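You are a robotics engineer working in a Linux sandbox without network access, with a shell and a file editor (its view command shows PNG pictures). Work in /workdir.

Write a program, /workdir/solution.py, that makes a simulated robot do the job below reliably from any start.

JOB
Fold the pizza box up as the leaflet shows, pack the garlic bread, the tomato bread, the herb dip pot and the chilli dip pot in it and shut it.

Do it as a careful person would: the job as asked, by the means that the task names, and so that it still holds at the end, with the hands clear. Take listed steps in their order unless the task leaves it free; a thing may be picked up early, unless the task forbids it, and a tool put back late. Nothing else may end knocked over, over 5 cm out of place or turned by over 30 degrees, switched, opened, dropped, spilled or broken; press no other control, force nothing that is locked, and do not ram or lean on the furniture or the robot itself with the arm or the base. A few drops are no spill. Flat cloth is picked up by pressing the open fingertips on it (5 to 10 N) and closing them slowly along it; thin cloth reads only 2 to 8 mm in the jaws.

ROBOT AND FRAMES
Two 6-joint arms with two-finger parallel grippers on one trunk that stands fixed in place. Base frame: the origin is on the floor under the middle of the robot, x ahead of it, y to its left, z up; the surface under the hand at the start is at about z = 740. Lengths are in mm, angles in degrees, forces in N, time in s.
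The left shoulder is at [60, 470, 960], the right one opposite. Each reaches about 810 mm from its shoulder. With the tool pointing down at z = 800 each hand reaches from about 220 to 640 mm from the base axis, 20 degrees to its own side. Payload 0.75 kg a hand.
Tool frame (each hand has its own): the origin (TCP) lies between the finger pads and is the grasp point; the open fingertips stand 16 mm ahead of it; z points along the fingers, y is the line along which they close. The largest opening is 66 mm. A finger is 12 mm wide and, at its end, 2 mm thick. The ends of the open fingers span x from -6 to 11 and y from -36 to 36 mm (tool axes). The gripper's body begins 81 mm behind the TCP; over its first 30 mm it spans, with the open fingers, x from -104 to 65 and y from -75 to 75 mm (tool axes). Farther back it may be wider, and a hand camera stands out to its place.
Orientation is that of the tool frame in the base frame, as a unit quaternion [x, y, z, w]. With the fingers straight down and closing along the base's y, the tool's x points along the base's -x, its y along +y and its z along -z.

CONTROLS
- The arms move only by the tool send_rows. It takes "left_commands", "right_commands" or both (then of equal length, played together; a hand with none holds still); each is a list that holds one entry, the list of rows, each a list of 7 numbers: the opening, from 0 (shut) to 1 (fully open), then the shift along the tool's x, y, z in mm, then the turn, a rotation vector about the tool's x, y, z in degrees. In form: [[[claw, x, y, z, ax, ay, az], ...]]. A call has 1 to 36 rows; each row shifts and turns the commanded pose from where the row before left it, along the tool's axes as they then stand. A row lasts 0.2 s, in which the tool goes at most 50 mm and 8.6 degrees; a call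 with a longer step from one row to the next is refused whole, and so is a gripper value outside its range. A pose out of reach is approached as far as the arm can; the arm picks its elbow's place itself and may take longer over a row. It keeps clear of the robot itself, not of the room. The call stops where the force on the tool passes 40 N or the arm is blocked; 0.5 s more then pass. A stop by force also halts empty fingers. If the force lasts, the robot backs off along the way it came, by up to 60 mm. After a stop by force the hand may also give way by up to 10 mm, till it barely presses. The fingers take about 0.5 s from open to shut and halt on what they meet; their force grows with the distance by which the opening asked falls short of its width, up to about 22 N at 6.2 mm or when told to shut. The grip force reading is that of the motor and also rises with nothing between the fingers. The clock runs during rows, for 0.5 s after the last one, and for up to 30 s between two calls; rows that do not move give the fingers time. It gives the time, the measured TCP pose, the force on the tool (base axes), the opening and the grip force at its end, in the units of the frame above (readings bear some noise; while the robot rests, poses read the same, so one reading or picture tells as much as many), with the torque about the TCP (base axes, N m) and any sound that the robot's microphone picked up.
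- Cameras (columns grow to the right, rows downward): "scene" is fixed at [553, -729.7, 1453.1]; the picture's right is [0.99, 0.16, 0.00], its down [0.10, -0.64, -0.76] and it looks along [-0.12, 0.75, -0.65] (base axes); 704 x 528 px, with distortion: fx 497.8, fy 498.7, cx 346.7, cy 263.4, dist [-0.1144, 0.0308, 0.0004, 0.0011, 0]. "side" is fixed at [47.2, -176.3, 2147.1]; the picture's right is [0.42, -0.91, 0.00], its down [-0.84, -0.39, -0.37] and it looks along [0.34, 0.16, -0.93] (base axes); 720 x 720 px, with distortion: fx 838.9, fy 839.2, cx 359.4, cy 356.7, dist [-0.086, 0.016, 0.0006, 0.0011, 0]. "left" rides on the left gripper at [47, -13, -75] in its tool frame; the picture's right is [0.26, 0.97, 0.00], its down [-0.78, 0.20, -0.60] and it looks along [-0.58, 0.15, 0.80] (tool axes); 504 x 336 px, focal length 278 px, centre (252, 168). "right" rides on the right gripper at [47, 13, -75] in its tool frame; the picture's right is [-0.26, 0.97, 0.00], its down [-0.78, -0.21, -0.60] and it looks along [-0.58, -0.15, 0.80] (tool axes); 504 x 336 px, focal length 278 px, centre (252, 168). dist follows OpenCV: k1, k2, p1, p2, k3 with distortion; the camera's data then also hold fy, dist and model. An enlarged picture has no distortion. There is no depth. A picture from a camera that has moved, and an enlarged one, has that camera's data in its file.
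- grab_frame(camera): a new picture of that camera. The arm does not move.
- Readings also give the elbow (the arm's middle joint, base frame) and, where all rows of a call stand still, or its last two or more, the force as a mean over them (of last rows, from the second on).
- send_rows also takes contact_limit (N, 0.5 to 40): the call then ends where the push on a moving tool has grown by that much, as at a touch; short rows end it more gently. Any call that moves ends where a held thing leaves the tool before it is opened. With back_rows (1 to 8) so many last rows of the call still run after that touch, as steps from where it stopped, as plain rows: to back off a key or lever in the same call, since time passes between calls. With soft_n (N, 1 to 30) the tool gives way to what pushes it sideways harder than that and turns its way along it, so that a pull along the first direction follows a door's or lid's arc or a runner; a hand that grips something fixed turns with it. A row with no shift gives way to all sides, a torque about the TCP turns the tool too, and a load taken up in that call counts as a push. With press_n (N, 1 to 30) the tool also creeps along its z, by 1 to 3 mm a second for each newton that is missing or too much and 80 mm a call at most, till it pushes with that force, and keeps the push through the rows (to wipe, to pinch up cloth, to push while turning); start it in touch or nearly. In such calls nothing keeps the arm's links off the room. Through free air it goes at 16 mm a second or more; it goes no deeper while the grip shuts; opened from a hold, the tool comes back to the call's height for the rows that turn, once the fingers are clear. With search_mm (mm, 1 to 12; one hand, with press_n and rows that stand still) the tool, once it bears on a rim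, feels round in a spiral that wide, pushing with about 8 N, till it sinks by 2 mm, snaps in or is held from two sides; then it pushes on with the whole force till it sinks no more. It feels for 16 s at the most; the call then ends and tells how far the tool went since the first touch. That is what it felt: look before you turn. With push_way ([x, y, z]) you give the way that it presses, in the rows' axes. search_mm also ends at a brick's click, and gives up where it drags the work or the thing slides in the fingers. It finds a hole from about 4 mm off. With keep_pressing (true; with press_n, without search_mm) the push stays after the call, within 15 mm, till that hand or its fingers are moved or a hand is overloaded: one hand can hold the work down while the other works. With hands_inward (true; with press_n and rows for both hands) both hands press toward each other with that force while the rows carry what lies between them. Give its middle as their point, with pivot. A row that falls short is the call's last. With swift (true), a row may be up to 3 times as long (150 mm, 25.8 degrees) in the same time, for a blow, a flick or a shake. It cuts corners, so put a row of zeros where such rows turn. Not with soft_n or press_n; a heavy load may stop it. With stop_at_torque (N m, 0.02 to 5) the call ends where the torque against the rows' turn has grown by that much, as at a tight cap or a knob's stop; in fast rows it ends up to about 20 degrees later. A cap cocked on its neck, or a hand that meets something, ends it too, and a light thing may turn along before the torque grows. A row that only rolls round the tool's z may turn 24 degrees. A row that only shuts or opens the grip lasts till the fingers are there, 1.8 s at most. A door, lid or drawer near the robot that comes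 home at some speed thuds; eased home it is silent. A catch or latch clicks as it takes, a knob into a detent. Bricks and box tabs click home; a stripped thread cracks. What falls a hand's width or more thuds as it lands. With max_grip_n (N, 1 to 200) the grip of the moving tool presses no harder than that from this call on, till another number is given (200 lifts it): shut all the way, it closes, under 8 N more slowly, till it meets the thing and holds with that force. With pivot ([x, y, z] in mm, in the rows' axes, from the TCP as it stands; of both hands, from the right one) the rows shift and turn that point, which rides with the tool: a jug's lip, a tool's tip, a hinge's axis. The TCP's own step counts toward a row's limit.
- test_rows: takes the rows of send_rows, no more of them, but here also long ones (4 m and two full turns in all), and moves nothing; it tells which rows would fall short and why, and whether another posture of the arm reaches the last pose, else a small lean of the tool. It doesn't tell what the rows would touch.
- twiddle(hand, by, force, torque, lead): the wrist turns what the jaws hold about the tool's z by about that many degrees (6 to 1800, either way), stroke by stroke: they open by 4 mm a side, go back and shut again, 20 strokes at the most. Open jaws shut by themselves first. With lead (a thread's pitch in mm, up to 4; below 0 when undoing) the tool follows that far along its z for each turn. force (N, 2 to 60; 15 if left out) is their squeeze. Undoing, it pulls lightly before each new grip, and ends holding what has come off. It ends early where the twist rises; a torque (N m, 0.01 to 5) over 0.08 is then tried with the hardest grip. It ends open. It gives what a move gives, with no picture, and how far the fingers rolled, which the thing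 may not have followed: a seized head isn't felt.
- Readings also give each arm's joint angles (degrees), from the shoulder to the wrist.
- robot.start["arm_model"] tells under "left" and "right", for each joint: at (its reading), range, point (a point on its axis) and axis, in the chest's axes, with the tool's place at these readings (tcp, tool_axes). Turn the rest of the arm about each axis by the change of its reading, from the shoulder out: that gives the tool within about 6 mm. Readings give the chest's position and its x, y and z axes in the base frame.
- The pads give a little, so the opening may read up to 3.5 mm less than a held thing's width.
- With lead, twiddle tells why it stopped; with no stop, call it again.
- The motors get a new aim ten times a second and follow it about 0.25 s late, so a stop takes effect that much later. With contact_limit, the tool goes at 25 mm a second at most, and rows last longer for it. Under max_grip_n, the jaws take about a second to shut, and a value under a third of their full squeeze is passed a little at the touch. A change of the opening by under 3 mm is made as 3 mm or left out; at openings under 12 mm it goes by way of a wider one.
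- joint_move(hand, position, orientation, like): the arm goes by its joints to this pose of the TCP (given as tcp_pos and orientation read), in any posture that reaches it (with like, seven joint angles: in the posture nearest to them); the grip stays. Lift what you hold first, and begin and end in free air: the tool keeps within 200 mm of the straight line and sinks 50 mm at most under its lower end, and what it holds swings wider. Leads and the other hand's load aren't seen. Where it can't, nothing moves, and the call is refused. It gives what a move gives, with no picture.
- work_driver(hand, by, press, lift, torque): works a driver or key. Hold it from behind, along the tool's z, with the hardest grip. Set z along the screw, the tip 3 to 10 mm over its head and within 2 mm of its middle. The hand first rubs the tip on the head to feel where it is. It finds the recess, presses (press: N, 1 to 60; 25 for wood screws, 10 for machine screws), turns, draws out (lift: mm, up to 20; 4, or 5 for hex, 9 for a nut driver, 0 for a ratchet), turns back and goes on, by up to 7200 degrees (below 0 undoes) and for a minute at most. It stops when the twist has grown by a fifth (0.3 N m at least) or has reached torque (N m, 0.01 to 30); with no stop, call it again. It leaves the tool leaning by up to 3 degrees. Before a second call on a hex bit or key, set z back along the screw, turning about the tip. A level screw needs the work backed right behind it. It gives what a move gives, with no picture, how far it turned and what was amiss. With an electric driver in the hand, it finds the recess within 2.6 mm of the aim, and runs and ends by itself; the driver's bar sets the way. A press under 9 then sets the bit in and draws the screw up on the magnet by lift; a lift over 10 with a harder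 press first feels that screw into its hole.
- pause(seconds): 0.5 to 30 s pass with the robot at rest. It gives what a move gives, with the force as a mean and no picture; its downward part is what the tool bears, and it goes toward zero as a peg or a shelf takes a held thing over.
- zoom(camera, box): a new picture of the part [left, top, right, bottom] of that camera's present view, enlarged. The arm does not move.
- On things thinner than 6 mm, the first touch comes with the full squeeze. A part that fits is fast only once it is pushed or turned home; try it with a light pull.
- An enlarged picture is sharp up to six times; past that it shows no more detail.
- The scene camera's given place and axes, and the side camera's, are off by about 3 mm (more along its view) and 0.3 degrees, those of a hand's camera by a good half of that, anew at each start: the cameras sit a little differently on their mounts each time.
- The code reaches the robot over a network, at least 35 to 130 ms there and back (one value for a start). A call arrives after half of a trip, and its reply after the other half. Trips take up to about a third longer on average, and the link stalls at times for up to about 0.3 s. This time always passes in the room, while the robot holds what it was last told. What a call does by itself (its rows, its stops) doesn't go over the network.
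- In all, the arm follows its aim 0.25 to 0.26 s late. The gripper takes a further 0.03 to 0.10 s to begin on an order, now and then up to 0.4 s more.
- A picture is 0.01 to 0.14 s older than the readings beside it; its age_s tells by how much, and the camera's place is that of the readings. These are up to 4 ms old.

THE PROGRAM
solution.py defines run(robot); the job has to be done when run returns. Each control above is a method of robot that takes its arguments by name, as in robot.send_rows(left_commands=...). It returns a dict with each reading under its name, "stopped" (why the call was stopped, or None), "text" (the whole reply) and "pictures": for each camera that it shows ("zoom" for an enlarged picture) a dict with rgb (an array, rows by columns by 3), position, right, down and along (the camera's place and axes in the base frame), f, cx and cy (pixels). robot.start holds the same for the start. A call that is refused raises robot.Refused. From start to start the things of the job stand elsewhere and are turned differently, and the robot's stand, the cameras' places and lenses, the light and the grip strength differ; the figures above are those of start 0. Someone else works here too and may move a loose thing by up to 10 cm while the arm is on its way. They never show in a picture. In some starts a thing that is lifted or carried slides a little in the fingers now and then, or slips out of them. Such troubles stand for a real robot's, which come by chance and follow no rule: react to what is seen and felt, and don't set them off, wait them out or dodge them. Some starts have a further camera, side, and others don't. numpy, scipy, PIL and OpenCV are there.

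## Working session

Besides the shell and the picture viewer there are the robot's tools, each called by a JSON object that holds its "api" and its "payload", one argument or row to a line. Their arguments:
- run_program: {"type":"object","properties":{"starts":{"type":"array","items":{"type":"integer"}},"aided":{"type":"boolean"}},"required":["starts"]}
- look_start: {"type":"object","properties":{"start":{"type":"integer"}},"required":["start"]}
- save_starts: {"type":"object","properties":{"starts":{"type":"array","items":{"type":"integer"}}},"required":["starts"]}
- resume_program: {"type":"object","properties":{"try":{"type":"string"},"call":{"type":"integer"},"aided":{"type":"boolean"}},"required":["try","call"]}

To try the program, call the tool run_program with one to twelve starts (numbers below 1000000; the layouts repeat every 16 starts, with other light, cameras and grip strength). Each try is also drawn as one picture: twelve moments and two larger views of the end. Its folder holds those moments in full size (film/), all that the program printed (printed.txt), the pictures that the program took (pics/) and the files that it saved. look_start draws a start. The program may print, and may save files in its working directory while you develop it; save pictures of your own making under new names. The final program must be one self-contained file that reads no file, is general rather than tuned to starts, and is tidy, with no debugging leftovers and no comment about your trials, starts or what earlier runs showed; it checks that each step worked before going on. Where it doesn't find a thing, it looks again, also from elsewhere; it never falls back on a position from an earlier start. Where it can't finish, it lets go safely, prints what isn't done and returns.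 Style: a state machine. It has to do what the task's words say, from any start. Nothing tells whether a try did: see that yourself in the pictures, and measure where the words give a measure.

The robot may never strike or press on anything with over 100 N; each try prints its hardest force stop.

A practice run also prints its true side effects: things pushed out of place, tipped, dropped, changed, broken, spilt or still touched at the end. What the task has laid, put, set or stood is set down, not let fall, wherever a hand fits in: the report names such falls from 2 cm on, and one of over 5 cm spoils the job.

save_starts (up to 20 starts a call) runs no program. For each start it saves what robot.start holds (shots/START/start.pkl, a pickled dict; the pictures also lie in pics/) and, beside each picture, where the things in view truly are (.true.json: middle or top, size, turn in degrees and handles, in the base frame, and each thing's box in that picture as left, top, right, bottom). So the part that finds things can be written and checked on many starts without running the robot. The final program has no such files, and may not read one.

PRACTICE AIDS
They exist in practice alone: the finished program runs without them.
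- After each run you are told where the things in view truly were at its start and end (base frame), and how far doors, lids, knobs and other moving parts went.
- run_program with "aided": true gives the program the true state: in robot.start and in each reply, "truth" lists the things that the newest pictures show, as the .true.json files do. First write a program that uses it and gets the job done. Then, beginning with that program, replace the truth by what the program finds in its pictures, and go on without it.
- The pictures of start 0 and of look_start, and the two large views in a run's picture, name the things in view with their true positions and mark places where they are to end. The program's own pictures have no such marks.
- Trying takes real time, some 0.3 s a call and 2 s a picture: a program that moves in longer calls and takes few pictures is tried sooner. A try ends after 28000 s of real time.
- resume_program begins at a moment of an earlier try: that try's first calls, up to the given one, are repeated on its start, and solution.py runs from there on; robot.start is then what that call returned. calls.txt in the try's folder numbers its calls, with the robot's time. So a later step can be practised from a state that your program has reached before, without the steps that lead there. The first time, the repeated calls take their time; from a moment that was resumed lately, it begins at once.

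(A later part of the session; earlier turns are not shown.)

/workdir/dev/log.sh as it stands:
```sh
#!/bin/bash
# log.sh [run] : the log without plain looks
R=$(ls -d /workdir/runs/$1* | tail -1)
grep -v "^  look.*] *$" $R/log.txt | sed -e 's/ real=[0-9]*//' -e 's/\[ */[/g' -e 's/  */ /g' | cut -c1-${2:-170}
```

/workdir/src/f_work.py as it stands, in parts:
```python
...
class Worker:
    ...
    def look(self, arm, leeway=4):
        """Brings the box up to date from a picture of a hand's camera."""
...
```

```bash
cd /workdir && cat src/m_job.py; cat dev/dev.py
```

```text
# ------------------------------------------------------------------- the job

# The hand's turn about the vertical, its pitch and roll, and the camera's distance from the blank.
CALIBRATION_VIEWS = [(-135, 30, 0, 330), (-95, 15, 25, 290), (-60, 25, -15, 340), (-10, 0, 0, 280),
                     (0, 25, 20, 330), (50, 15, -25, 280), (95, 25, 10, 340), (135, 35, -10, 300)]
WALLS = ("near wall", "far wall")
EARS = ("near front ear", "far front ear", "near back ear", "far back ear")
# The states in their order, each with what it achieves and how often it may be entered.
STATES = {"survey": ("finding the blank", 4), "find_things": ("finding the breads and pots", 3),
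          "raise_walls": ("raising the side walls", 32), "fold_ears": ("folding the ears in", 10),
          "raise_front": ("raising the front wall", 16), "lock_front": ("locking the inner wall", 9),
          "raise_lid": ("raising back wall and lid", 12), "fold_wings": ("folding wings and flap", 36),
          "lift_lid_off": ("lifting the lid off the table", 6), "pack": ("packing", 14),
          "swing_lid": ("bringing the lid over", 6), "shut": ("shutting the lid", 12), "check": ("the last check", 4)}


class Job(Folder):
    """The states. Each makes one move, sees how it went and returns the next state."""

    def __init__(self, robot):
        super().__init__(robot)
        self.views = []
        self.packed = {}
        self.carrying = None
        self.tries = Counter()

    def calibration_shots(self, arm):
        shots, obstacles = [], (None, self.other_balls(arm))
        for spin, pitch, roll, distance in CALIBRATION_VIEWS:
            R = turn(Z, (spin - 42) * arm.side) @ axes(X) @ turn(Y, pitch) @ turn(X, roll * arm.side)
            sight = R @ unit(vec(-0.45, 0.15 * arm.side, 0.8))
            p = self.box.P(0, 70 if arm is self.left else -170, 0) - distance * sight + R @ vec(-47, 0, 91)
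            p = vec(min(p[0], 520), p[1], max(p[2], TABLE + 110))
            for _ in range(20):
                q = arm.solve(p, R)
                if q is not None and q[2] > 0.6 and self.clearance(arm, q, OPEN, obstacles) > 15:
                    self.swing(arm, At(p, R, OPEN))
                    shots.append(arm.shot())
                    break
                p = p + 20 * unit(vec(330, 200 * arm.side, TABLE + 220) - p)
        self.park(arm)
        return shots

    def survey(self):
        """Finds the blank, and learns from pictures of it where the hands truly are."""
        for arm in self.rig.arms:
            arm.resync()
        self.rig.play({arm: arm.sweep(arm.aim, self.home_joints(arm), OPEN) for arm in self.rig.arms})
        views = [self.scene_view()]
        for arm in self.rig.arms:
            self.face(arm, vec(430, 60 + 60 * arm.side, TABLE), -arm.side * Y, 420)
            views.append(arm.view())
            views[-1].doubt = vec(20, 20, 10)
            self.park(arm)
        self.box = search_blank(views)
        seen = track(views[:1], self.box, 15, {})
        if seen.count > 100:
            self.box = seen.box
        DEBUG_SURVEY(self, seen)
        self.views = []
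        for arm in self.rig.arms:
            shots = self.calibration_shots(arm)
            if arm.calibrate(shots, self.box) < 5:
                raise Trouble(f"the pictures of the {arm.name} hand do not agree on the blank")
            self.views += [arm.in_room(*shot) for shot in shots]
        x = fit_camera(views[0], self.box, self.box.origin, (10, 6, 4, 3), (6, 0.5))[0]
        self.scene = self.scene.moved(x, self.box.origin)
        self.views.append(views[0].moved(x, self.box.origin))
        before = self.box
        self.inspect(self.left, 15)
        if np.abs(self.box.points() - before.points()).max() > 5:
            raise Trouble("the blank has been moved")
        return "find_things"

    def find_things(self):
        """Looks over both ends of the table for the breads, the pots and what stands in the way."""
        for arm, y in ((self.left, 420), (self.right, -270)):
            for x, spin in ((400, 70), (520, 0), (560, -50)):
                self.face(arm, vec(x, y, TABLE), turn(Z, spin * arm.side) @ X, 380)
                self.views.append(arm.view())
            self.park(arm)
        found = search_things(self.views, self.box)
        self.room.things = {thing.name: thing for thing in found if thing.score > 0.5}
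        for view in self.views:
            self.room.carve(view, self.box)
        self.room.build()
        DEBUG_ROOM(self, found)
        if len(self.room.things) < len(THINGS):
            raise Trouble("not all breads and pots are to be seen")
        self.views = []
        return "raise_walls"

    def raise_walls(self):
        """Leaflet, step 2. The walls give way as the ears are folded, and are then set upright again."""
        eared = self.box[EARS[-1]] > 45
        name = next((name for name in WALLS if self.box[name] < 86 - 2 * self.tries[name, eared]), None)
        if name is None:
            return "raise_front" if eared else "fold_ears"
        if self.box[name] < 15:
            self.pry(self.left, name)
        elif self.box[name] < 42:
            self.bend(self.left, name, 15 if self.box[name] < 30 else 30, 2, 55)
        elif eared:
            self.tries[name, eared] += 1
            self.bend(self.left, name, 12, 4, 88)
        else:
            self.press_over(self.left, name, 152 + 6 * self.tries[name, eared], "floor from behind")
            self.unsure.update({ear: (-14, 8) for ear in EARS if PANELS[ear][0] == name})
            self.tries[name, eared] += 1
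        self.inspect(self.left, 25)
        return "raise_walls"

    def fold_ears(self):
        """Leaflet, step 3."""
        name = next((name for name in EARS if self.box[name] < 62), None)
        if name is None:
            return "raise_walls"
        try:
            self.arrange([self.ear_move(self.left, name)[0]], 72, "lid's end")
            arm, hold = self.left, "lid's end"
        except NoRoom:
            arm, hold = self.right, "front"
        self.turn_ear(arm, name, hold)
        self.inspect(arm, 10, (0, -20, 10))
        return "fold_ears"

    def raise_front(self):
        """Leaflet, step 4."""
        if self.box["front wall"] > 32:
            return "lock_front"
        if self.box["front wall"] + self.box["wall top"] + self.box["inner wall"] < 11:
            self.pry(self.left, "inner wall")
            self.unsure.update({"inner wall": (13, 10), "wall top": (5, 2)})
        else:
            self.lift_front()
        self.inspect(self.left)
        return "raise_front"

    def is_locked(self):
        """Only its tabs keep the front wall upright with the inner wall turned down."""
        return self.box["front wall"] > 78 and self.box["front wall"] + self.box["wall top"] + self.box["inner wall"] > 245

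    def lock_front(self):
        """Leaflet, step 5."""
        if not self.is_locked():
            if min(self.box["near wall"], self.box["far wall"]) < 80:
                return "raise_walls"
            self.roll_front()
            self.press_tabs_home()
            self.inspect(self.left)
            return "lock_front"
        self.locked = True
        self.press_down(vec(0, 90, 51), X, 30, 28, 8)
        self.box = self.box.folded({"front wall": 89, "wall top": 88, "inner wall": 92})
        return "raise_lid"

    def raise_lid(self):
        """Leaflet, step 6."""
        if self.box["flap"] < 15:
            self.pry(self.right, "flap", "floor from the front")
            self.inspect(self.right)
            return "raise_lid"
        self.lift_lid()
        self.inspect(self.right, 15)
        return "fold_wings"

    def fold_wings(self):
        """Leaflet, step 7."""
        name = next((name for name, least in LID_EDGES.items() if self.box[name] < least), None)
        if name is None:
            return "lift_lid_off"
        if self.box[name] < 15:
            self.pry(self.right, name, "lid")
        elif name == "flap":
            self.bend(self.right, name, 36, 8, 73, "lid", 22)
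        elif self.box[name] < 45:
            self.bend(self.right, name, 30, 0, 58, "lid", 22)
        else:
            self.press_over(self.right, name, 160 if self.box[name] < 75 else 168, "lid")
        self.inspect(self.right)
        return "fold_wings"

    def lift_lid_off(self):
        """Leaves the lid standing off the table, ready to be shut."""
        self.release()
        self.park(self.left)
        self.inspect(self.right, 15)
        if self.box["back wall"] + self.box["lid"] > 10:
            return "pack"
        self.prop_lid()
        return "lift_lid_off"

    def packing_move(self, arm, name):
        """Taking a thing from where it was last seen and setting it in its place."""
        thing, slot = self.room.things[name], vec(*THINGS[name][1], CARD + 0.5)

        def way(posture, box):
            yaw, lean, s = posture
            now = self.room.things[name]
            along = turn(Z, yaw + (now.yaw if now.is_bread else 0)) @ X
            pick, put = (At(p + 5 * Z + corner_lift(R) + 8 * R[:, 2] * [1, 1, 0], R, gap) for p, R, gap in (
                (now.p + self.floor_under(now, box) * Z, axes(along, lean * along), OPEN),
                (box.P(*slot), box.B @ axes(s * Y, lean * s * Y), 60)))
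            watch = pick._replace(p=pick.p + 40 * Z - 40 * pick.R[:, 2] - 35 * along)
            return [put, put._replace(p=put.p + 70 * Z), pick, watch]

        return Move(arm, [(0.5 * abs(lean), (yaw, lean, s)) for yaw in ((0, 180) if thing.is_bread else range(0, 360, 30))
                          for lean in (0, 10, -10, 18, -18, 26, -26, 34, -34, 42, -42) for s in (1, -1)], way, 4, name)

    @staticmethod
    def floor_under(thing, box):
        return CARD if np.abs((thing.p - box.origin) @ box.B).max() < 90 else 0

    def find_thing(self, arm, name, reach, least=0.45):
        """Looks for a thing near where it was. Returns how far from there it is seen: infinite if it is not."""
        others = [thing for thing in {**self.room.things, **self.packed}.values() if thing.name != name]
        before = self.room.things[name]
        seen = search_thing([arm.view()], self.box, name, before.p, reach, others)
        DEBUG_THING(self, seen)
        if seen.score < least:
            return np.inf
        self.room.things[name] = seen._replace(yaw=before.yaw + (seen.yaw - before.yaw + 90) % 180 - 90)
        return np.linalg.norm(seen.p - before.p)

    def close_in(self, arm, name, way):
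        """Brings the fingers right over a thing, looking till two looks agree. Tells whether they did."""
        self.swing(arm, way()[3])
        if self.find_thing(arm, name, 30) > 20:
            return False
        for _ in range(3):
            pick = way()[2]
            arm.move(pick._replace(p=pick.p + 27 * Z))
            arm.settle()
            shift = self.find_thing(arm, name, 24, 0.25)
            if not 4 < shift < 15:
                return shift <= 4
        return False

    def pack(self):
        """Sets the next thing in the box."""
        name = next((name for name in THINGS if name not in self.packed), None)
        if name is None:
            return "swing_lid"
        thing = self.room.things[name]
        arm = self.left if thing.is_bread else self.right
        self.release()
        self.park(self.other(arm))
        self.face(arm, thing.p, unit((thing.p - arm.shoulder) * [1, 1, 0]), 300)
        if self.find_thing(arm, name, 130) == np.inf:
            raise Trouble(f"the {name} is not where it was")
        move = self.packing_move(arm, name)
        self.arrange([move], 95)
        self.park(self.other(arm))
        posture = self.posture_for(move)
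        if not self.close_in(arm, name, lambda: move.way(posture, self.box)):
            return "pack"
        put, over_put, pick, _ = move.way(posture, self.box)
        arm.move(pick._replace(p=pick.p + 20 * Z), pick, step=6)
        arm.grip(0, 3, max_grip_n=4 if thing.is_bread else 12)
        width = arm.width()
        DEBUG_W(arm, True)
        if not 34 < width < 58:
            raise Trouble(f"the fingers have missed the {name}")
        self.carrying = arm, self.room.things.pop(name), pick
        arm.move(At(pick.p + 30 * Z), step=10, max_grip_n=5.5 if thing.is_bread else 14)
        self.swing(arm, over_put._replace(gap=0), 75)
        arm.move(At(put.p + 15 * Z), step=12)
        arm.settle()
        arm.move(At(put.p), step=4)
        self.carrying = None
        self.room.things[name] = Thing(name, *self.box.P(*THINGS[name][1], 0)[:2], self.box.yaw + 90, 1)
        DEBUG_W(arm, True)
        arm.grip(width + 10, 3)
        arm.move(At(over_put.p), max_grip_n=200)
        self.face(arm, self.box.P(*THINGS[name][1], 20), -arm.side * self.box.V, 260)
        self.look(arm, 10)
        if self.find_thing(arm, name, 30) < 20:
            self.packed[name] = self.room.things.pop(name)
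        return "pack"

    def put_back(self):
        """Sets a thing that is still in the fingers down where it was taken from."""
        (arm, thing, pick), self.carrying = self.carrying, None
        if arm.width() < 30:
            self.room.things[thing.name] = thing._replace(x=arm.pose()[0][0], y=arm.pose()[0][1])
            return
        with suppress(Trouble):
            self.swing(arm, pick._replace(p=pick.p + 30 * Z, gap=0), 75)
            arm.move(At(pick.p), step=5)
        self.room.things[thing.name] = thing

    def swing_lid(self):
        """Leaflet, step 8, till the lid stands ajar."""
        if self.box["back wall"] + self.box["lid"] >= 135:
            self.back_up_lid()
        elif min(self.box["near wing"], self.box["far wing"]) < 82:
            return "fold_wings"
        else:
            self.bring_lid_over()
        return "shut"

    def is_shut(self):
        return self.box["back wall"] + self.box["lid"] > 171 and min(self.box[name] for name in LID_EDGES) > 60

    def shut(self):
        """The rest of step 8."""
        if self.is_parked(self.right):
            return "check" if self.is_shut() else "swing_lid"
        self.press_lid_shut()
        self.park(self.right)
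        self.inspect(self.left, 20)
        return "shut"

    def check(self):
        """Sees from the other side that the lid stays shut with the hands clear."""
        self.park(self.left)
        self.rig.wait(5)
        self.unsure.update({"lid": (self.box["lid"], 12), **{name: (self.box[name], 15) for name in LID_EDGES}})
        self.inspect(self.right, 15, (0, 0, 40))
        self.park(self.right)
        return "done" if self.is_shut() else "swing_lid"

    def recover(self):
        """Lets go, draws the hands clear and sees how the box now stands."""
        if self.carrying:
            self.put_back()
        self.back_off()
        if self.room.edge is not None:
            self.find_box_again()

    def give_up(self, state):
        for step in (self.back_off, lambda: self.park(self.left), lambda: self.park(self.right)):
            with suppress(Trouble, self.rig.robot.Refused):
                step()
        names = list(STATES)
        print("Not done:", ", ".join(STATES[name][0] for name in names[names.index(state):]))


def run(robot):
    job, state, entered = Job(robot), "survey", Counter()
    state = DEBUG_START(job)
    while state != "done":
        entered[state] += 1
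        if entered[state] > STATES[state][1]:
            return job.give_up(state)
        DEBUG_STATE(job, state)
        try:
            state = getattr(job, state)()
        except (Trouble, robot.Refused, ValueError) as trouble:
            print(f"While {STATES[state][0]}: {trouble}")
            DEBUG_TROUBLE(job)
            try:
                job.recover()
            except (Trouble, robot.Refused, ValueError) as trouble:
                print(f"While drawing back: {trouble}")
    print("The box is folded, packed and shut.")

# development helpers, appended after the src modules
import pickle, os, time, glob, sys, types, traceback
np.set_printoptions(precision=1, suppress=True, linewidth=200)
DEV = dict(stop=None, resume=None, max_trouble=3, until=None)
class _Halt(BaseException): pass
import builtins
_log = open('log.txt', 'w')
def print(*a, **k):
    s = ' '.join(map(str, a)); _log.write(s + '\n'); _log.flush()
    if s.startswith(('While', 'Not done', 'The box', 'HALT')): builtins.print(s[:200])
def DEBUG(*a):
    if a: print(*a)
_call = Rig.call
_seen = Counter()
def _logged(self, control, **kw):
    self.n = n = getattr(self, 'n', 0) + 1
    try: r = _call(self, control, **kw)
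    except Stopped as e:
        print('  STOP', n, control, str(e)[:250].replace('(the readings are from after the stop); the commanded pose is now the measured one', '')); raise
    except self.robot.Refused as e:
        self.n -= 1; print('  REFUSED', n, control, str(e)[:150]); raise
    if r.get('pictures') and 'truth' in r: self.tr = {t['name']: t for t in r['truth']}
    if r.get('stopped'): print('  STOP', self.n, r['stopped'][:150])
    for l in r['text'].split('\n'):
        if l.strip() and not l.startswith(('left_', 'right_', 'time_s', 'chest', 'stops so far', 'left joints', 'right joints')) and control not in ('grab_frame', 'zoom'):
            key = ''.join(c for c in l if not c.isdigit())[:25]
            _seen[key] += 1
            if _seen[key] < 6 or 'heard' in l: print('  >>', self.n, l[:220])
    return r
Rig.call = _logged
SHORT = {'base': 'tip', 'near wall': 'nW', 'far wall': 'fW', 'near front ear': 'nFE', 'far front ear': 'fFE', 'near back ear': 'nBE', 'far back ear': 'fBE', 'front wall': 'FW', 'wall top': 'WT', 'inner wall': 'IW', 'back wall': 'BW', 'lid': 'lid', 'near wing': 'nWg', 'far wing': 'fWg', 'flap': 'flap'}
def _true(rig):
    T = getattr(rig, 'tr', {}); out = {}
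    for name in NAMES:
        k = 'pizza box ' + name.replace('near wall', 'right side').replace('far wall', 'left side').replace('near', 'right').replace('far', 'left').replace('wing', 'lid wing').replace('flap', 'lid flap')
        if k in T and 'now' in T[k]: out[name] = T[k]['now']
    b = T.get('pizza box')
    if b: out['base'] = b['tilt']; out['pose'] = vec(*b['centre'][:2], b['yaw'] % 360 - 180)
    return out
def _plain(v): return dict(rgb=v.rgb, p=v.p, R=v.R, f=v.f, c=v.c, dist=v.dist, doubt=v.doubt)
_view = Arm.view
def _keep(self):
    self.last = _view(self); return self.last
Arm.view = _keep
def DEBUG_LOOK(job, arm, seen, leeway, views=None):
    T = _true(job.rig); b = seen.box; n = job.rig.n
    pickle.dump(dict(views=[_plain(v) for v in views or [arm.last]], before=job.box.state, leeway=leeway, unsure=job.unsure, after=b.state, true=T), open(f'look_{n:04d}.pkl', 'wb'))
    show = [k for k in NAMES if k in job.unsure or (k in T and abs(T[k] - b[k]) > (12 if 'ear' in k else 5) and not (job.locked and k in ('wall top', 'inner wall')))]
    print(f"  look {n} {arm.name[0] if arm else '*'} {seen.share:.2f}/{seen.count}", b.state[:3], 'err', (b.state[:3] - T['pose']) if 'pose' in T else '',
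          ' '.join(f"{SHORT[k]} {b[k]:.0f}" + (f"/{T[k]:.0f}" if k in T else '') for k in show))
_w = []
def DEBUG_W(arm, end=False):
    _w.append(round(arm.width(), 1))
    if end: print('   w', *_w); _w.clear()
def DEBUG_MISS(job, arm): print('   miss', (arm.pose()[0] - arm.aimed()[0]) @ job.box.B, 'F', arm.read('contact_force') @ job.box.B)
def snap(job, P, half=170, cam='side'):
    rig = job.rig; v = View(DEV['pics0'][cam]); q = v.project(np.array(P, float)); w, h = v.size
    r = half * v.f[0] / np.linalg.norm(P - v.p)
    return rig.call('zoom', camera=cam, box=[int(max(0, q[0] - r * w / h)), int(max(0, q[1] - r)), int(min(w, q[0] + r * w / h)), int(min(h, q[1] + r))])
def DEBUG_SNAP(job, tag):
    if not hasattr(job.rig, 'tr'): return
    T = {}
    for cam in ('side', 'scene'): snap(job, job.box.P(0, -50, 80), 190, cam); T.update(_true(job.rig))
    print('  snap', job.rig.n, tag, T.get('pose'), ' '.join(f"{SHORT[k]} {T[k]:.0f}" for k in NAMES if k in T and 'ear' not in k))
def tell(job, tag, arm=None, at=(0, 60, 30), half=150, cams=('side',)):
    T = {}
    for cam in cams: snap(job, job.box.P(*at), half, cam); T.update(_true(job.rig))
    s = f"{job.rig.n} {tag} {T.get('pose')} " + ' '.join(f"{SHORT[k]} {T[k]:.0f}" for k in NAMES if k in T and abs(T[k]) > 0.6)
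    if arm: s += f" | p{(arm.pose()[0] - job.box.origin) @ job.box.B} d{(arm.pose()[0] - arm.aimed()[0]) @ job.box.B} w{arm.width()} F{(arm.read('contact_force') @ job.box.B).round()}"
    print(s)
def DEBUG_TELL(job, *a, **k):
    if hasattr(job.rig, 'tr'): tell(job, *a, **k)
def DEBUG_SURVEY(job, seen): print('survey', job.box.state[:3], seen.share, seen.count, _true(job.rig).get('pose'))
def DEBUG_ROOM(job, found):
    print('edge', job.room.edge, *[f"{t.name[:4]} {t.x:.0f},{t.y:.0f},{t.yaw:.0f} s{t.score:.2f};" for t in found])
    pickle.dump(([_plain(v) for v in job.views], job.box.state), open('survey.pkl', 'wb'))
    h = (job.room.distance < 0).sum(2); cv2.imwrite('room.png', cv2.resize(cv2.applyColorMap((h * 6).astype(np.uint8), cv2.COLORMAP_JET)[::-1, ::-1], None, fx=4, fy=4, interpolation=0))
def DEBUG_THING(job, t):
    T = getattr(job.rig, 'tr', {}).get(t.name)
    pickle.dump(dict(views=[_plain(a.last) for a in job.rig.arms], box=job.box.state, seen=tuple(t), true=T), open(f'thing_{job.rig.n:04d}.pkl', 'wb'))
    print(f"  thing {job.rig.n} {t.name[:4]} {t.x:.0f},{t.y:.0f},{t.yaw:.0f} s{t.score:.2f}", T and (T['centre'], T['yaw'], T['tilt']))
def _reg():
    m = types.ModuleType('devmod'); sys.modules['devmod'] = m
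    for k, v in list(globals().items()):
        if isinstance(v, type) and v.__module__ in (__name__, 'devmod', 'builtins') and k in ('Job', 'Folder', 'Worker', 'Rig', 'Arm', 'View', 'Box', 'Room', 'Thing'): v.__module__ = 'devmod'; setattr(m, k, v)
def DEBUG_START(job):
    DEV['t0'] = time.time(); DEV['troubles'] = 0
    if DEV['resume']:
        _reg(); robot = DEV['robot']
        if isinstance(DEV['resume'], list):
            def far(c):
                r = pickle.load(open(glob.glob(f'/workdir/runs/{c[0]}*/state_{c[1]}.pkl')[0], 'rb'))[0].rig.reading
                return abs(r['time_s'] - robot.start['time_s']) + sum(np.abs(np.subtract(r[k], robot.start[k])).sum() for k in ('left_tcp_pos', 'right_tcp_pos'))
            DEV['resume'] = min(DEV['resume'], key=far)
        run, n = DEV['resume']; print('resume', run, n)
        old, state, DEV['pics0'] = pickle.load(open(glob.glob(f'/workdir/runs/{run}*/state_{n}.pkl')[0], 'rb'))
        job.just_found = False; job.__dict__.update(old.__dict__); job.rig.robot, job.rig.reading = robot, robot.start
        r = Room(); job.room.x, job.room.y, job.room.z = r.x, r.y, r.z
        if 'exp' in DEV: DEV['exp'](job); raise _Halt
        return state
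    DEV['pics0'] = {k: v for k, v in job.rig.robot.start['pictures'].items() if k in ('side', 'scene')}
    return 'survey'
def DEBUG_STATE(job, state):
    rig = job.rig; n = getattr(rig, 'n', 0)
    if n and state != 'find_things':
        _reg(); robot, rig.robot = rig.robot, None
        keep = [a.__dict__.pop('last', None) for a in rig.arms]; big = {k: job.room.__dict__.pop(k) for k in 'xyz'}
        job.room.distance = job.room.distance.astype(np.float32); sc = job.scene; job.scene = sc.placed(sc.p, sc.R)
        for k in ('rgb', 'smooth', 'light', 'warm', 'hidden', 'card', 'table', 'evidence'): job.scene.__dict__.pop(k, None)
        pickle.dump((job, state, DEV['pics0']), open(f'state_{n}.pkl', 'wb')); rig.robot = robot; job.room.__dict__.update(big)
        for a, k in zip(rig.arms, keep): a.last = k
    print(f"== {state} @{n} t={rig.reading['time_s']:.0f} real={time.time() - DEV['t0']:.0f}", flush=True)
    if state == DEV['until']:
        if 'then' in DEV: DEV['then'](job)
        raise _Halt
def DEBUG_TROUBLE(job):
    print('   at', ' < '.join(f.name for f in traceback.extract_tb(sys.exc_info()[2])[:0:-1]))
    try: DEBUG_SNAP(job, 'trouble')
    except Exception as e: print(e)
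    DEV['troubles'] += 1
    if DEV['troubles'] > DEV['max_trouble']: raise _Halt
_run = run
def run(robot):
    DEV['robot'] = robot
    if DEV['resume']: Job.__init__ = lambda self, robot: None
    try: _run(robot)
    except _Halt: print('HALT')
    except Exception: print(traceback.format_exc()); raise
```

```bash
cd /workdir && for s in 1 9 10 14; do echo "######## $s"; dev/log.sh 102_start$s/ 190 2>/dev/null | head -24; done; ls runs/102_start1
```

```text
######## 1
######## 9
######## 10
######## 14
calls.txt
film
film.png
log.txt
look_0046.pkl
look_0062.pkl
look_0066.pkl
look_0074.pkl
look_0076.pkl
look_0089.pkl
look_0091.pkl
look_0104.pkl
look_0106.pkl
look_0122.pkl
look_0124.pkl
look_0140.pkl
look_0152.pkl
look_0154.pkl
look_0160.pkl
look_0172.pkl
look_0181.pkl
look_0190.pkl
pics
printed.txt
room.png
solution.py
state_104.pkl
state_122.pkl
state_152.pkl
state_172.pkl
state_181.pkl
state_190.pkl
state_60.pkl
state_89.pkl
survey.pkl
```

```bash
cd /workdir && cat > dev/log.sh <<'E'
#!/bin/bash
# log.sh run [width] : the log without plain looks
R=/workdir/runs/$1; [ -d $R ] || R=$(ls -d /workdir/runs/$1* | tail -1)
grep -v "^  look.*] *$" $R/log.txt | sed -e 's/ real=[0-9]*//' -e 's/\[ */[/g' -e 's/  */ /g' | cut -c1-${2:-170}
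E
for s in 1 9 10 14; do echo "######## $s"; dev/log.sh 102_start$s 190 | grep -v calib | head -26; done
```

```text
######## 1
== survey @0 t=0
survey [361.1 101.4 -6.8] 0.98 245 [366. 99. -7.]
== find_things @46 t=90
edge 215.0 garl 296,480,2 s0.66; toma 546,508,25 s0.80; herb 444,-312,0 s0.88; chil 643,-179,0 s0.79;
== raise_walls @60 t=119
slide [361.1 101.2 -6.8] to [395. 125. 0.]
 w 59.8 50.9 50.9
 look 89 l 0.97/204 [395.4 126.8 -0.8] err [-4.6 1.8 0.2] nW -0/0
== raise_walls @89 t=196
 w 61.2 54.2 54.2
 look 104 l 0.97/203 [396.2 126. -0.9] err [-3.8 2. 0.1] nW -1/0
== raise_walls @104 t=230
 w 59.9 51.1 51.1
 look 122 l 0.97/204 [396.6 124.6 -1. ] err [-4.4 1.6 -0. ] nW -1/0
== raise_walls @122 t=266
 w 60.5 53.8 53.8
 look 140 l 0.36/45 [253.7 166. -1.6] err [-62.3 -169. -180.6] tip 0/59 nW 21/0 BW 0/-127 lid 0/-8
While raising the side walls: the box does not look as expected
 at look < inspect < raise_walls
 snap 142 trouble [316. 335. 179.] tip 59 fW 0 FW 0 WT 0 IW -0 BW -127 lid -8
 look 152 * 0.16/66 [254. 324.9 2.5] err [-66. 214.9 124.5] tip 0/27 nW 36/0 BW 0/-39
== raise_walls @152 t=326
slide [254. 324.9 2.5] to [395. 215. 0.]
 look 154 l 0.00/0 [254.1 324.9 2.5] err [-66.9 215.9 124.5] tip 0/26 nW 36/0 BW 0/-36
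 look 160 l 0.05/10 [387.7 204.8 -1.1] err [60.7 144.8 128.9] tip 0/20 nW 36/1 BW 0/-22
While raising the side walls: the box does not look as expected
######## 9
== survey @0 t=0
survey [393.1 182.9 -5.7] 0.9779735682819384 222 [387. 186. -5.]
== find_things @46 t=87
edge 215.0 garl 374,470,166 s0.79; toma 580,472,161 s0.73; herb 332,-296,0 s0.88; chil 626,-282,0 s0.88;
== raise_walls @60 t=114
 w 61.3 51.2 51.2
 look 78 l 0.35/52 [528.4 237.7 -5.3] err [73.4 -94.3 0.7] tip 0/64 nW 34/10
While raising the side walls: the box does not look as expected
 at look < inspect < raise_walls
 snap 80 trouble [455. 332. -6.] tip 64 fW 0 FW 0 WT -0 IW -0 BW -2
 look 90 * 0.03/16 [575.8 281.9 25.5] err [246.8 -227.1 -63.5] tip 0/65 nW 51/10
== raise_walls @90 t=180
slide [575.8 281.9 25.5] to [395. 140. 0.]
 look 92 l 0.00/0 [575.8 281.9 25.5] err [-1.2 81.9 93.5] tip 0/32 nW 51/10 BW 0/6
While raising the side walls: the right arm has no room for its move
 at posture_for < hover < slide_box < arrange < prepare < press_over < raise_walls
 snap 96 trouble [570. 196. -65.] tip 31 fW 0 FW 16 WT 8 IW 7 BW 9
== raise_walls @106 t=217
slide [518.4 187.7 92.4] to [420. 185. 0.]
While raising the side walls: the box does not look as expected
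 at look < hover < slide_box < arrange < prepare < pry < raise_walls
 snap 110 trouble [487. 177. -64.] tip 0 fW 0 FW 5 WT 2 IW 2 BW 0
 look 120 * 0.53/263 [498.9 178. 116. ] err [11.9 1. 180. ] nW -2/13
== raise_walls @120 t=245
slide [498.9 178. 116. ] to [420. 185. 0.]
 look 122 l 0.24/9 [498.2 186.7 115.9] err [11.2 9.7 179.9] nW -2/13
######## 10
== survey @0 t=0
survey [396.2 149.8 5.2] 0.9754601226993865 159 [397. 153. 5.]
== find_things @46 t=86
edge 215.0 garl 432,506,149 s0.80; toma 650,402,15 s0.81; herb 345,-290,0 s0.89; chil 630,-302,0 s0.82;
== raise_walls @60 t=114
 w 61.2 53.3 53.3
 look 77 l 0.09/15 [416.5 25. 10. ] err [67.5 -43. 78. ] tip 0/21 nW 27/2
While raising the side walls: the box does not look as expected
 at look < inspect < raise_walls
 snap 79 trouble [349. 68. -68.] tip 21 FW -0 WT -0 IW -0
 look 89 * 0.24/85 [353.4 82.2 -68.4] err [4.4 14.2 -0.4] tip 0/21 nW 36 BW 0/-39
== raise_walls @89 t=182
slide [353.4 82.2 -68.4] to [395. 155. 0.]
 look 91 l 0.00/0 [353.4 82.2 -68.4] err [4.4 14.2 -0.4] tip 0/21 nW 36/2 BW 0/-39
While raising the side walls: the right arm has no room for its move
 at posture_for < hover < slide_box < arrange < prepare < bend < raise_walls
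 snap 95 trouble [356. 55. -66.] tip 14 fW -0 FW 3 WT 0 IW 0 BW 10
 look 105 * 0.39/119 [352.8 43.6 -68.2] err [-1.2 -7.4 -0.2] tip 0/17 BW 0/-12 lid 0/-35
== raise_walls @105 t=223
slide [352.8 43.6 -68.2] to [395. 140. 0.]
 look 107 l 0.06/2 [354. 40.9 -66.7] err [-0. -10.1 1.3] tip 0/17 BW 0/-12
While raising the side walls: the box does not look as expected
 at look < hover < slide_box < arrange < prepare < pry < raise_walls
 snap 109 trouble [354. 51. -68.] tip 17 fW -0 FW 1 WT 0 IW 0 BW -12
 look 119 * 0.36/117 [353.7 43.6 -68. ] err [-0.3 -7.4 0. ] tip 0/17 BW 0/-12 lid 0/-35
== raise_walls @119 t=259
######## 14
== survey @0 t=0
survey [455.4 93. -17.2] 0.9777777777777777 264 [455. 100. -17.]
== find_things @46 t=87
edge 265.0 garl 470,406,166 s0.79; toma 617,488,170 s0.74; herb 501,-284,0 s0.91; chil 679,-262,0 s0.82;
== raise_walls @60 t=115
slide [455.3 93.6 -17.2] to [395. 140. 0.]
 STOP 88 send_rows stopped in row 1 (left hand): the force on the tool passed its limit at 40 N 
 w 59.8
 look 93 l 0.98/218 [439.8 136.5 -5.7] err [-0.2 -6.5 0.3] nW -1/-0
== raise_walls @93 t=190
 STOP 106 send_rows stopped in row 1 (left hand): the force on the tool passed its limit at 40 N 
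 w 63.0
 look 111 l 0.98/216 [467.4 126.4 -9. ] err [0.4 -6.6 0. ] nW -1/-0
== raise_walls @111 t=217
slide [467.4 126.4 -9. ] to [420. 140. 0.]
 w 61.4 52.0 52.0
 look 142 l 0.32/43 [300.3 173.7 -3.4] err [-50.7 -186.3 -179.4] tip 0/59 nW 24/12 BW 0/-117 lid 0/-8
While raising the side walls: the box does not look as expected
 at look < inspect < raise_walls
 snap 144 trouble [351. 361. 176.] tip 59 fW 0 FW 0 WT 0 IW -0 BW -117 lid -8
 look 154 * 0.10/40 [295.7 478.6 -5. ] err [-61.3 65.6 -143. ] tip 0/61 nW 39 BW 0/-129 lid 0/-7
== raise_walls @154 t=302
slide [295.7 478.6 -5. ] to [395. 140. 0.]
 look 156 l 0.00/0 [295.5 478.7 -5. ] err [-19.5 57.7 -161. ] tip 0/40 nW 39/14 nBE 0/24 BW 0/-140 lid 0/-21 fWg 0/-5
While raising the side walls: the right arm has no room for its move
 at posture_for < hover < slide_box < arrange < prepare < bend < raise_walls
```

```bash
cd /workdir && cat runs/102_start9/calls.txt | sed -n 55,82p | cut -c1-220; ls runs/102_start9/film runs/102_start9/pics | head -60
```

```text
55 105.4 s grab_frame
56 108.8 s send_rows
57 108.8 s grab_frame
58 111.6 s send_rows
59 111.7 s grab_frame
60 114.4 s send_rows
61 132.4 s send_rows
62 132.4 s grab_frame
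63 133.3 s send_rows
64 134.5 s send_rows
65 135.2 s send_rows
66 136.1 s send_rows
67 136.8 s send_rows
68 138.3 s send_rows
69 139.1 s send_rows
70 139.8 s send_rows
71 140.6 s send_rows
72 141.3 s send_rows
73 142.2 s send_rows
74 147.7 s send_rows
75 150.9 s send_rows
76 154.6 s send_rows
77 157.0 s send_rows
78 157.0 s grab_frame
79 157.4 s zoom
80 157.4 s zoom
81 158.6 s send_rows
82 160.1 s send_rows
runs/102_start9/film:
00_0s.png
01_13s.png
02_33s.png
03_51s.png
04_70s.png
05_93s.png
06_132s.png
07_157s.png
08_189s.png
09_212s.png
10_245s.png
11_280s.png

runs/102_start9/pics:
000_left.json
000_left.png
000_right.json
000_right.png
000_scene.json
000_scene.png
000_side.json
000_side.png
005_scene.json
005_scene.png
007_left.json
007_left.png
011_right.json
011_right.png
016_left.json
016_left.png
018_left.json
018_left.png
021_left.json
021_left.png
023_left.json
023_left.png
026_left.json
026_left.png
028_left.json
028_left.png
031_left.json
031_left.png
033_left.json
033_left.png
038_right.json
038_right.png
040_right.json
040_right.png
043_right.json
043_right.png
045_right.json
045_right.png
048_right.json
048_right.png
050_right.json
050_right.png
053_right.json
053_right.png
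055_right.json
```

View /workdir/runs/102_start9/film.png

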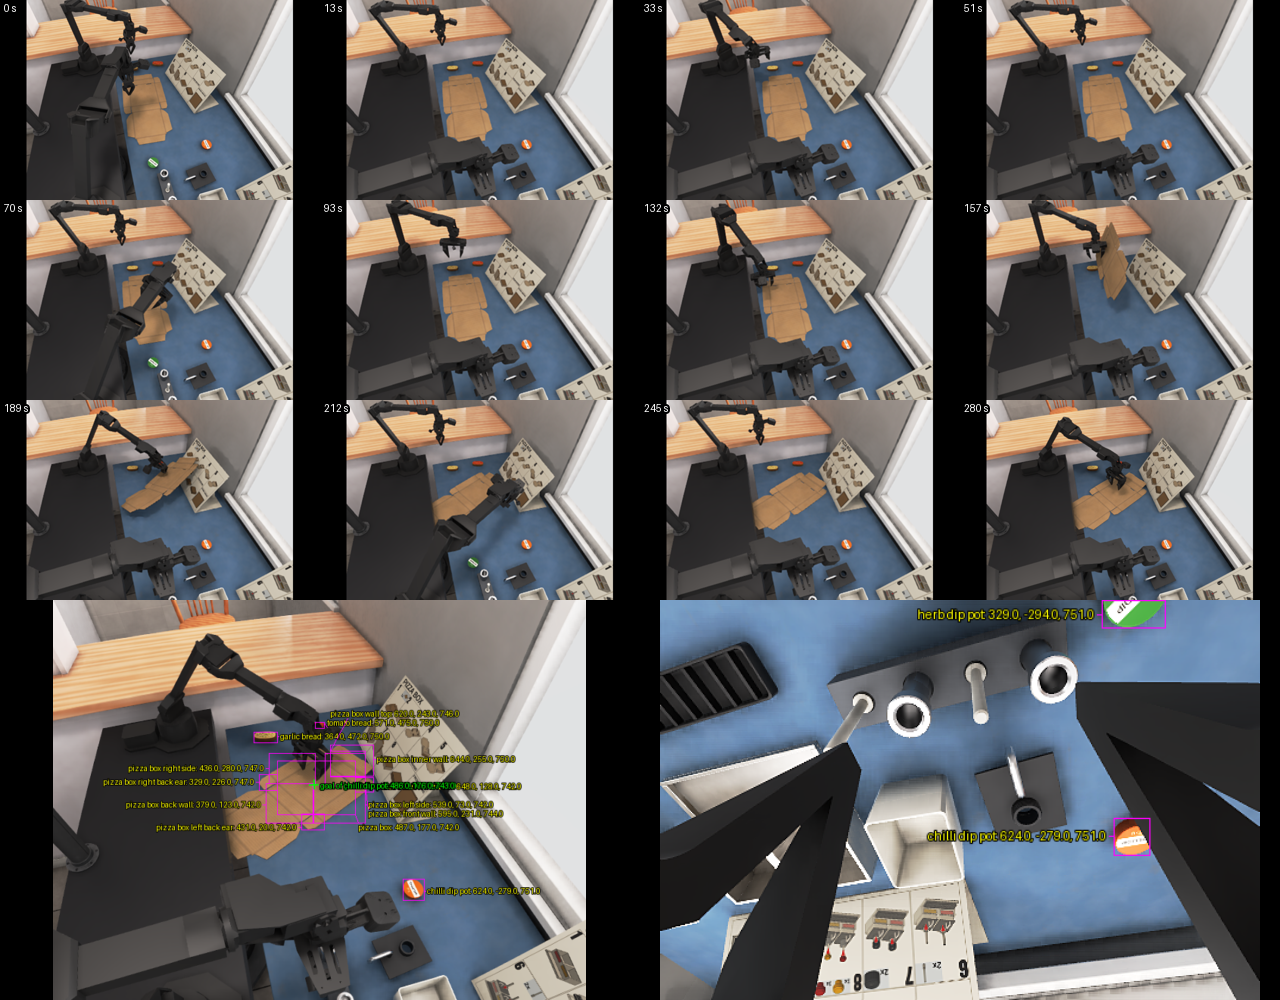

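```bash
cd /workdir && ls runs/102_start9/pics | grep png | sed -n 26,36p; ls runs/102_start1/pics | grep png | sed -n 26,46p; cat dev/grid.py
```

```text
064_left.png
067_left.png
071_right.png
073_right.png
076_right.png
080_left.png
099_left.png
100_zoom.png
101_zoom.png
105_scene.png
107_left.png
063_left.png
066_left.png
070_right.png
072_right.png
075_right.png
079_left.png
084_right.png
094_left.png
096_left.png
112_left.png
114_left.png
129_left.png
132_left.png
150_left.png
152_left.png
170_left.png
171_zoom.png
172_zoom.png
176_scene.png
178_left.png
181_right.png
import sys
from PIL import Image
cols, w, h = map(int, sys.argv[1:4]); fs = sys.argv[4:]
W = Image.new('RGB', (cols * w, h * ((len(fs) + cols - 1) // cols)))
for i, f in enumerate(fs):
    im = Image.open(f).convert('RGB'); s = min(w / im.width, h / im.height); W.paste(im.resize((int(im.width * s), int(im.height * s))), (w * (i % cols), h * (i // cols)))
W.save('/tmp/a.png')
```

```bash
cd /workdir && python3 dev/grid.py 3 480 400 runs/102_start9/pics/{099_left,100_zoom,101_zoom}.png runs/102_start1/pics/{170_left,171_zoom,172_zoom}.png; diff backup/src_095/g_fold.py src/g_fold.py | head -60; diff backup/src_095/e_arm.py src/e_arm.py; diff backup/src_095/f_work.py src/f_work.py
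```

```text
144c144,145
<         self.go(arm, *(turned(posture, angle) for angle in np.linspace(152, 90, 5)[1:]))
---
>         with suppress(Stopped):
>             self.go(arm, *(turned(posture, angle) for angle in np.linspace(152, 90, 5)[1:]))
148c149
<         """Pinches the inner wall's edge and draws the front wall up by it."""
---
>         """Gets a finger under the inner wall's edge, pinches it and draws the front wall up by it."""
151,153c152,155
<         def pinched(R, wall, slope, width):
<             depth = on_inner_wall(*first(), 47.7, 1.5)[2] - 8
<             return At(on_inner_wall(wall, slope, 47.7, 1.5) - Y * width / 2 - min(depth, 14) * Z, R, 0)
---
>         def scooping(R, wall, slope, beyond, tilt=25, gap=OPEN):
>             edge = on_inner_wall(wall, slope, 47.7, 1.5)
>             tip = vec(0, edge[1] + beyond, max(edge[2] - 15, 1)) + corner_lift(R)
>             return At(tip - heading(-tilt)[0] * gap / 2, turn(X, -tilt) @ R, gap)
155,157c157,158
<         def first():
<             wall = self.box["front wall"]
<             return wall, max(wall + self.box["wall top"] + self.box["inner wall"], 14)
---
>         def pinched(R, wall, slope, width):
>             return At(on_inner_wall(wall, slope, 47.7, 1.5) - Y * width / 2 - 14 * Z, R, 0)
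160,166c161,169
<             wall, slope = first()
<             width = (min(on_inner_wall(wall, slope, 47.7, 1.5)[2] - 8, 14) * cos(slope) + CARD) / sin(slope)
<             return [pinched(R, wall, slope, width)._replace(gap=min(width + 20, OPEN))] + [
<                 pinched(R, *stage) for stage in ((20, 45, 10), (45, 70, 6), (70, 90, 3), (88, 105, 3)) if stage[0] > wall]
< 
<         R = self.prepare(on_box(arm, across(Y), way), "floor from behind", 80, self.locking_moves())
<         self.go(arm, way(R)[0])
---
>             wall = self.box["front wall"]
>             slope = min(wall + self.box["wall top"] + self.box["inner wall"], 90)
>             return [scooping(R, wall, slope, 8), scooping(R, wall, slope, -9),
>                     scooping(R, max(wall + 4, 12), max(slope + 4, 32), -7, 15, 50)] + [
>                 pinched(R, *stage) for stage in ((20, 45, 14), (45, 70, 6), (70, 90, 3), (88, 105, 3)) if stage[0] > wall + 4]
> 
>         R = self.prepare(on_box(arm, across(Y), way), "floor from behind", 90, self.locking_moves())
>         first, *rest = way(R)
>         self.go(arm, At(first.p + 5 * Z))
168,171c171,174
<         self.unsure.update({"front wall": (50, 15), "wall top": (9, 3), "inner wall": (15, 8)})
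<         arm.grip(0, max_grip_n=200)
<         self.go(arm, *way(R)[1:], step=6)
<         DEBUG_W(arm, True)
---
>         self.unsure.update({"front wall": (10, 15), "wall top": (9, 3), "inner wall": (10, 8)})
>         self.go(arm, first._replace(push=-3 * Z, rows=3), rest[0], rest[1]._replace(push=NO_PUSH), *rest[2:], step=5, max_grip_n=200)
>         self.pinch(arm, "the inner wall")
>         self.unsure.update({"front wall": (50, 15), "inner wall": (15, 8)})
177c180,181
<         """The left hand squeezing the double wall, and the right one lying across its top."""
---
>         """The left hand squeezing the double wall, and the right one lying across its top,
>         with its camera on one side of the near wall or the other."""
179,181c183,185
<             lean, spin = posture
52c52
<         self.locked = False
---
>         self.locked = self.just_found = False
88c88,89
<                 room = min(room, np.degrees(min((q - LOW).min(), (HIGH - q).min(), q[4] - 0.09, 0.8 * (q[2] - 0.4))))
---
>                 lead = q if station.push is None else q + give_way(move.arm.shoulder, q, station.push)
>                 room = min(room, np.degrees(min((lead - LOW).min(), (HIGH - lead).min(), q[4] - 0.09, 0.8 * (q[2] - 0.4))))
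162c163
<             spare = min(self.room.clearance(box.surface()), 40)
---
>             spare = np.clip(self.room.clearance(box.surface()), 0, 40)
164c165
<                     spare / 4 + sum(min(c.room, 14) - 0.3 * (c.room - c.score) for c in choices))
---
>                     math.sqrt(spare) + sum(math.sqrt(14 * np.clip(c.room, 0, 14)) - 0.3 * (c.room - c.score) for c in choices))
225c226,229
<         if seen.share < 0.6:
---
>         trusted, self.just_found = self.just_found and leeway < 10, False
>         if seen.share >= 0.6:
>             self.box, self.unsure = seen.box, {}
>         elif not trusted:
227d230
<         self.box, self.unsure = seen.box, {}
267c270
<         self.box, self.unsure = seen.box, {}
---
>         self.box, self.unsure, self.just_found = seen.box, {}, seen.share > 0.8
315c318,319
<         if hold != self.holding or not hold or self.choose(move, self.box, self.other_balls(move.arm)).room < 8:
---
>         held = hold and hold == self.holding and self.other(move.arm).push.any()
>         if not held or self.choose(move, self.box, self.other_balls(move.arm)).room < 8:
```

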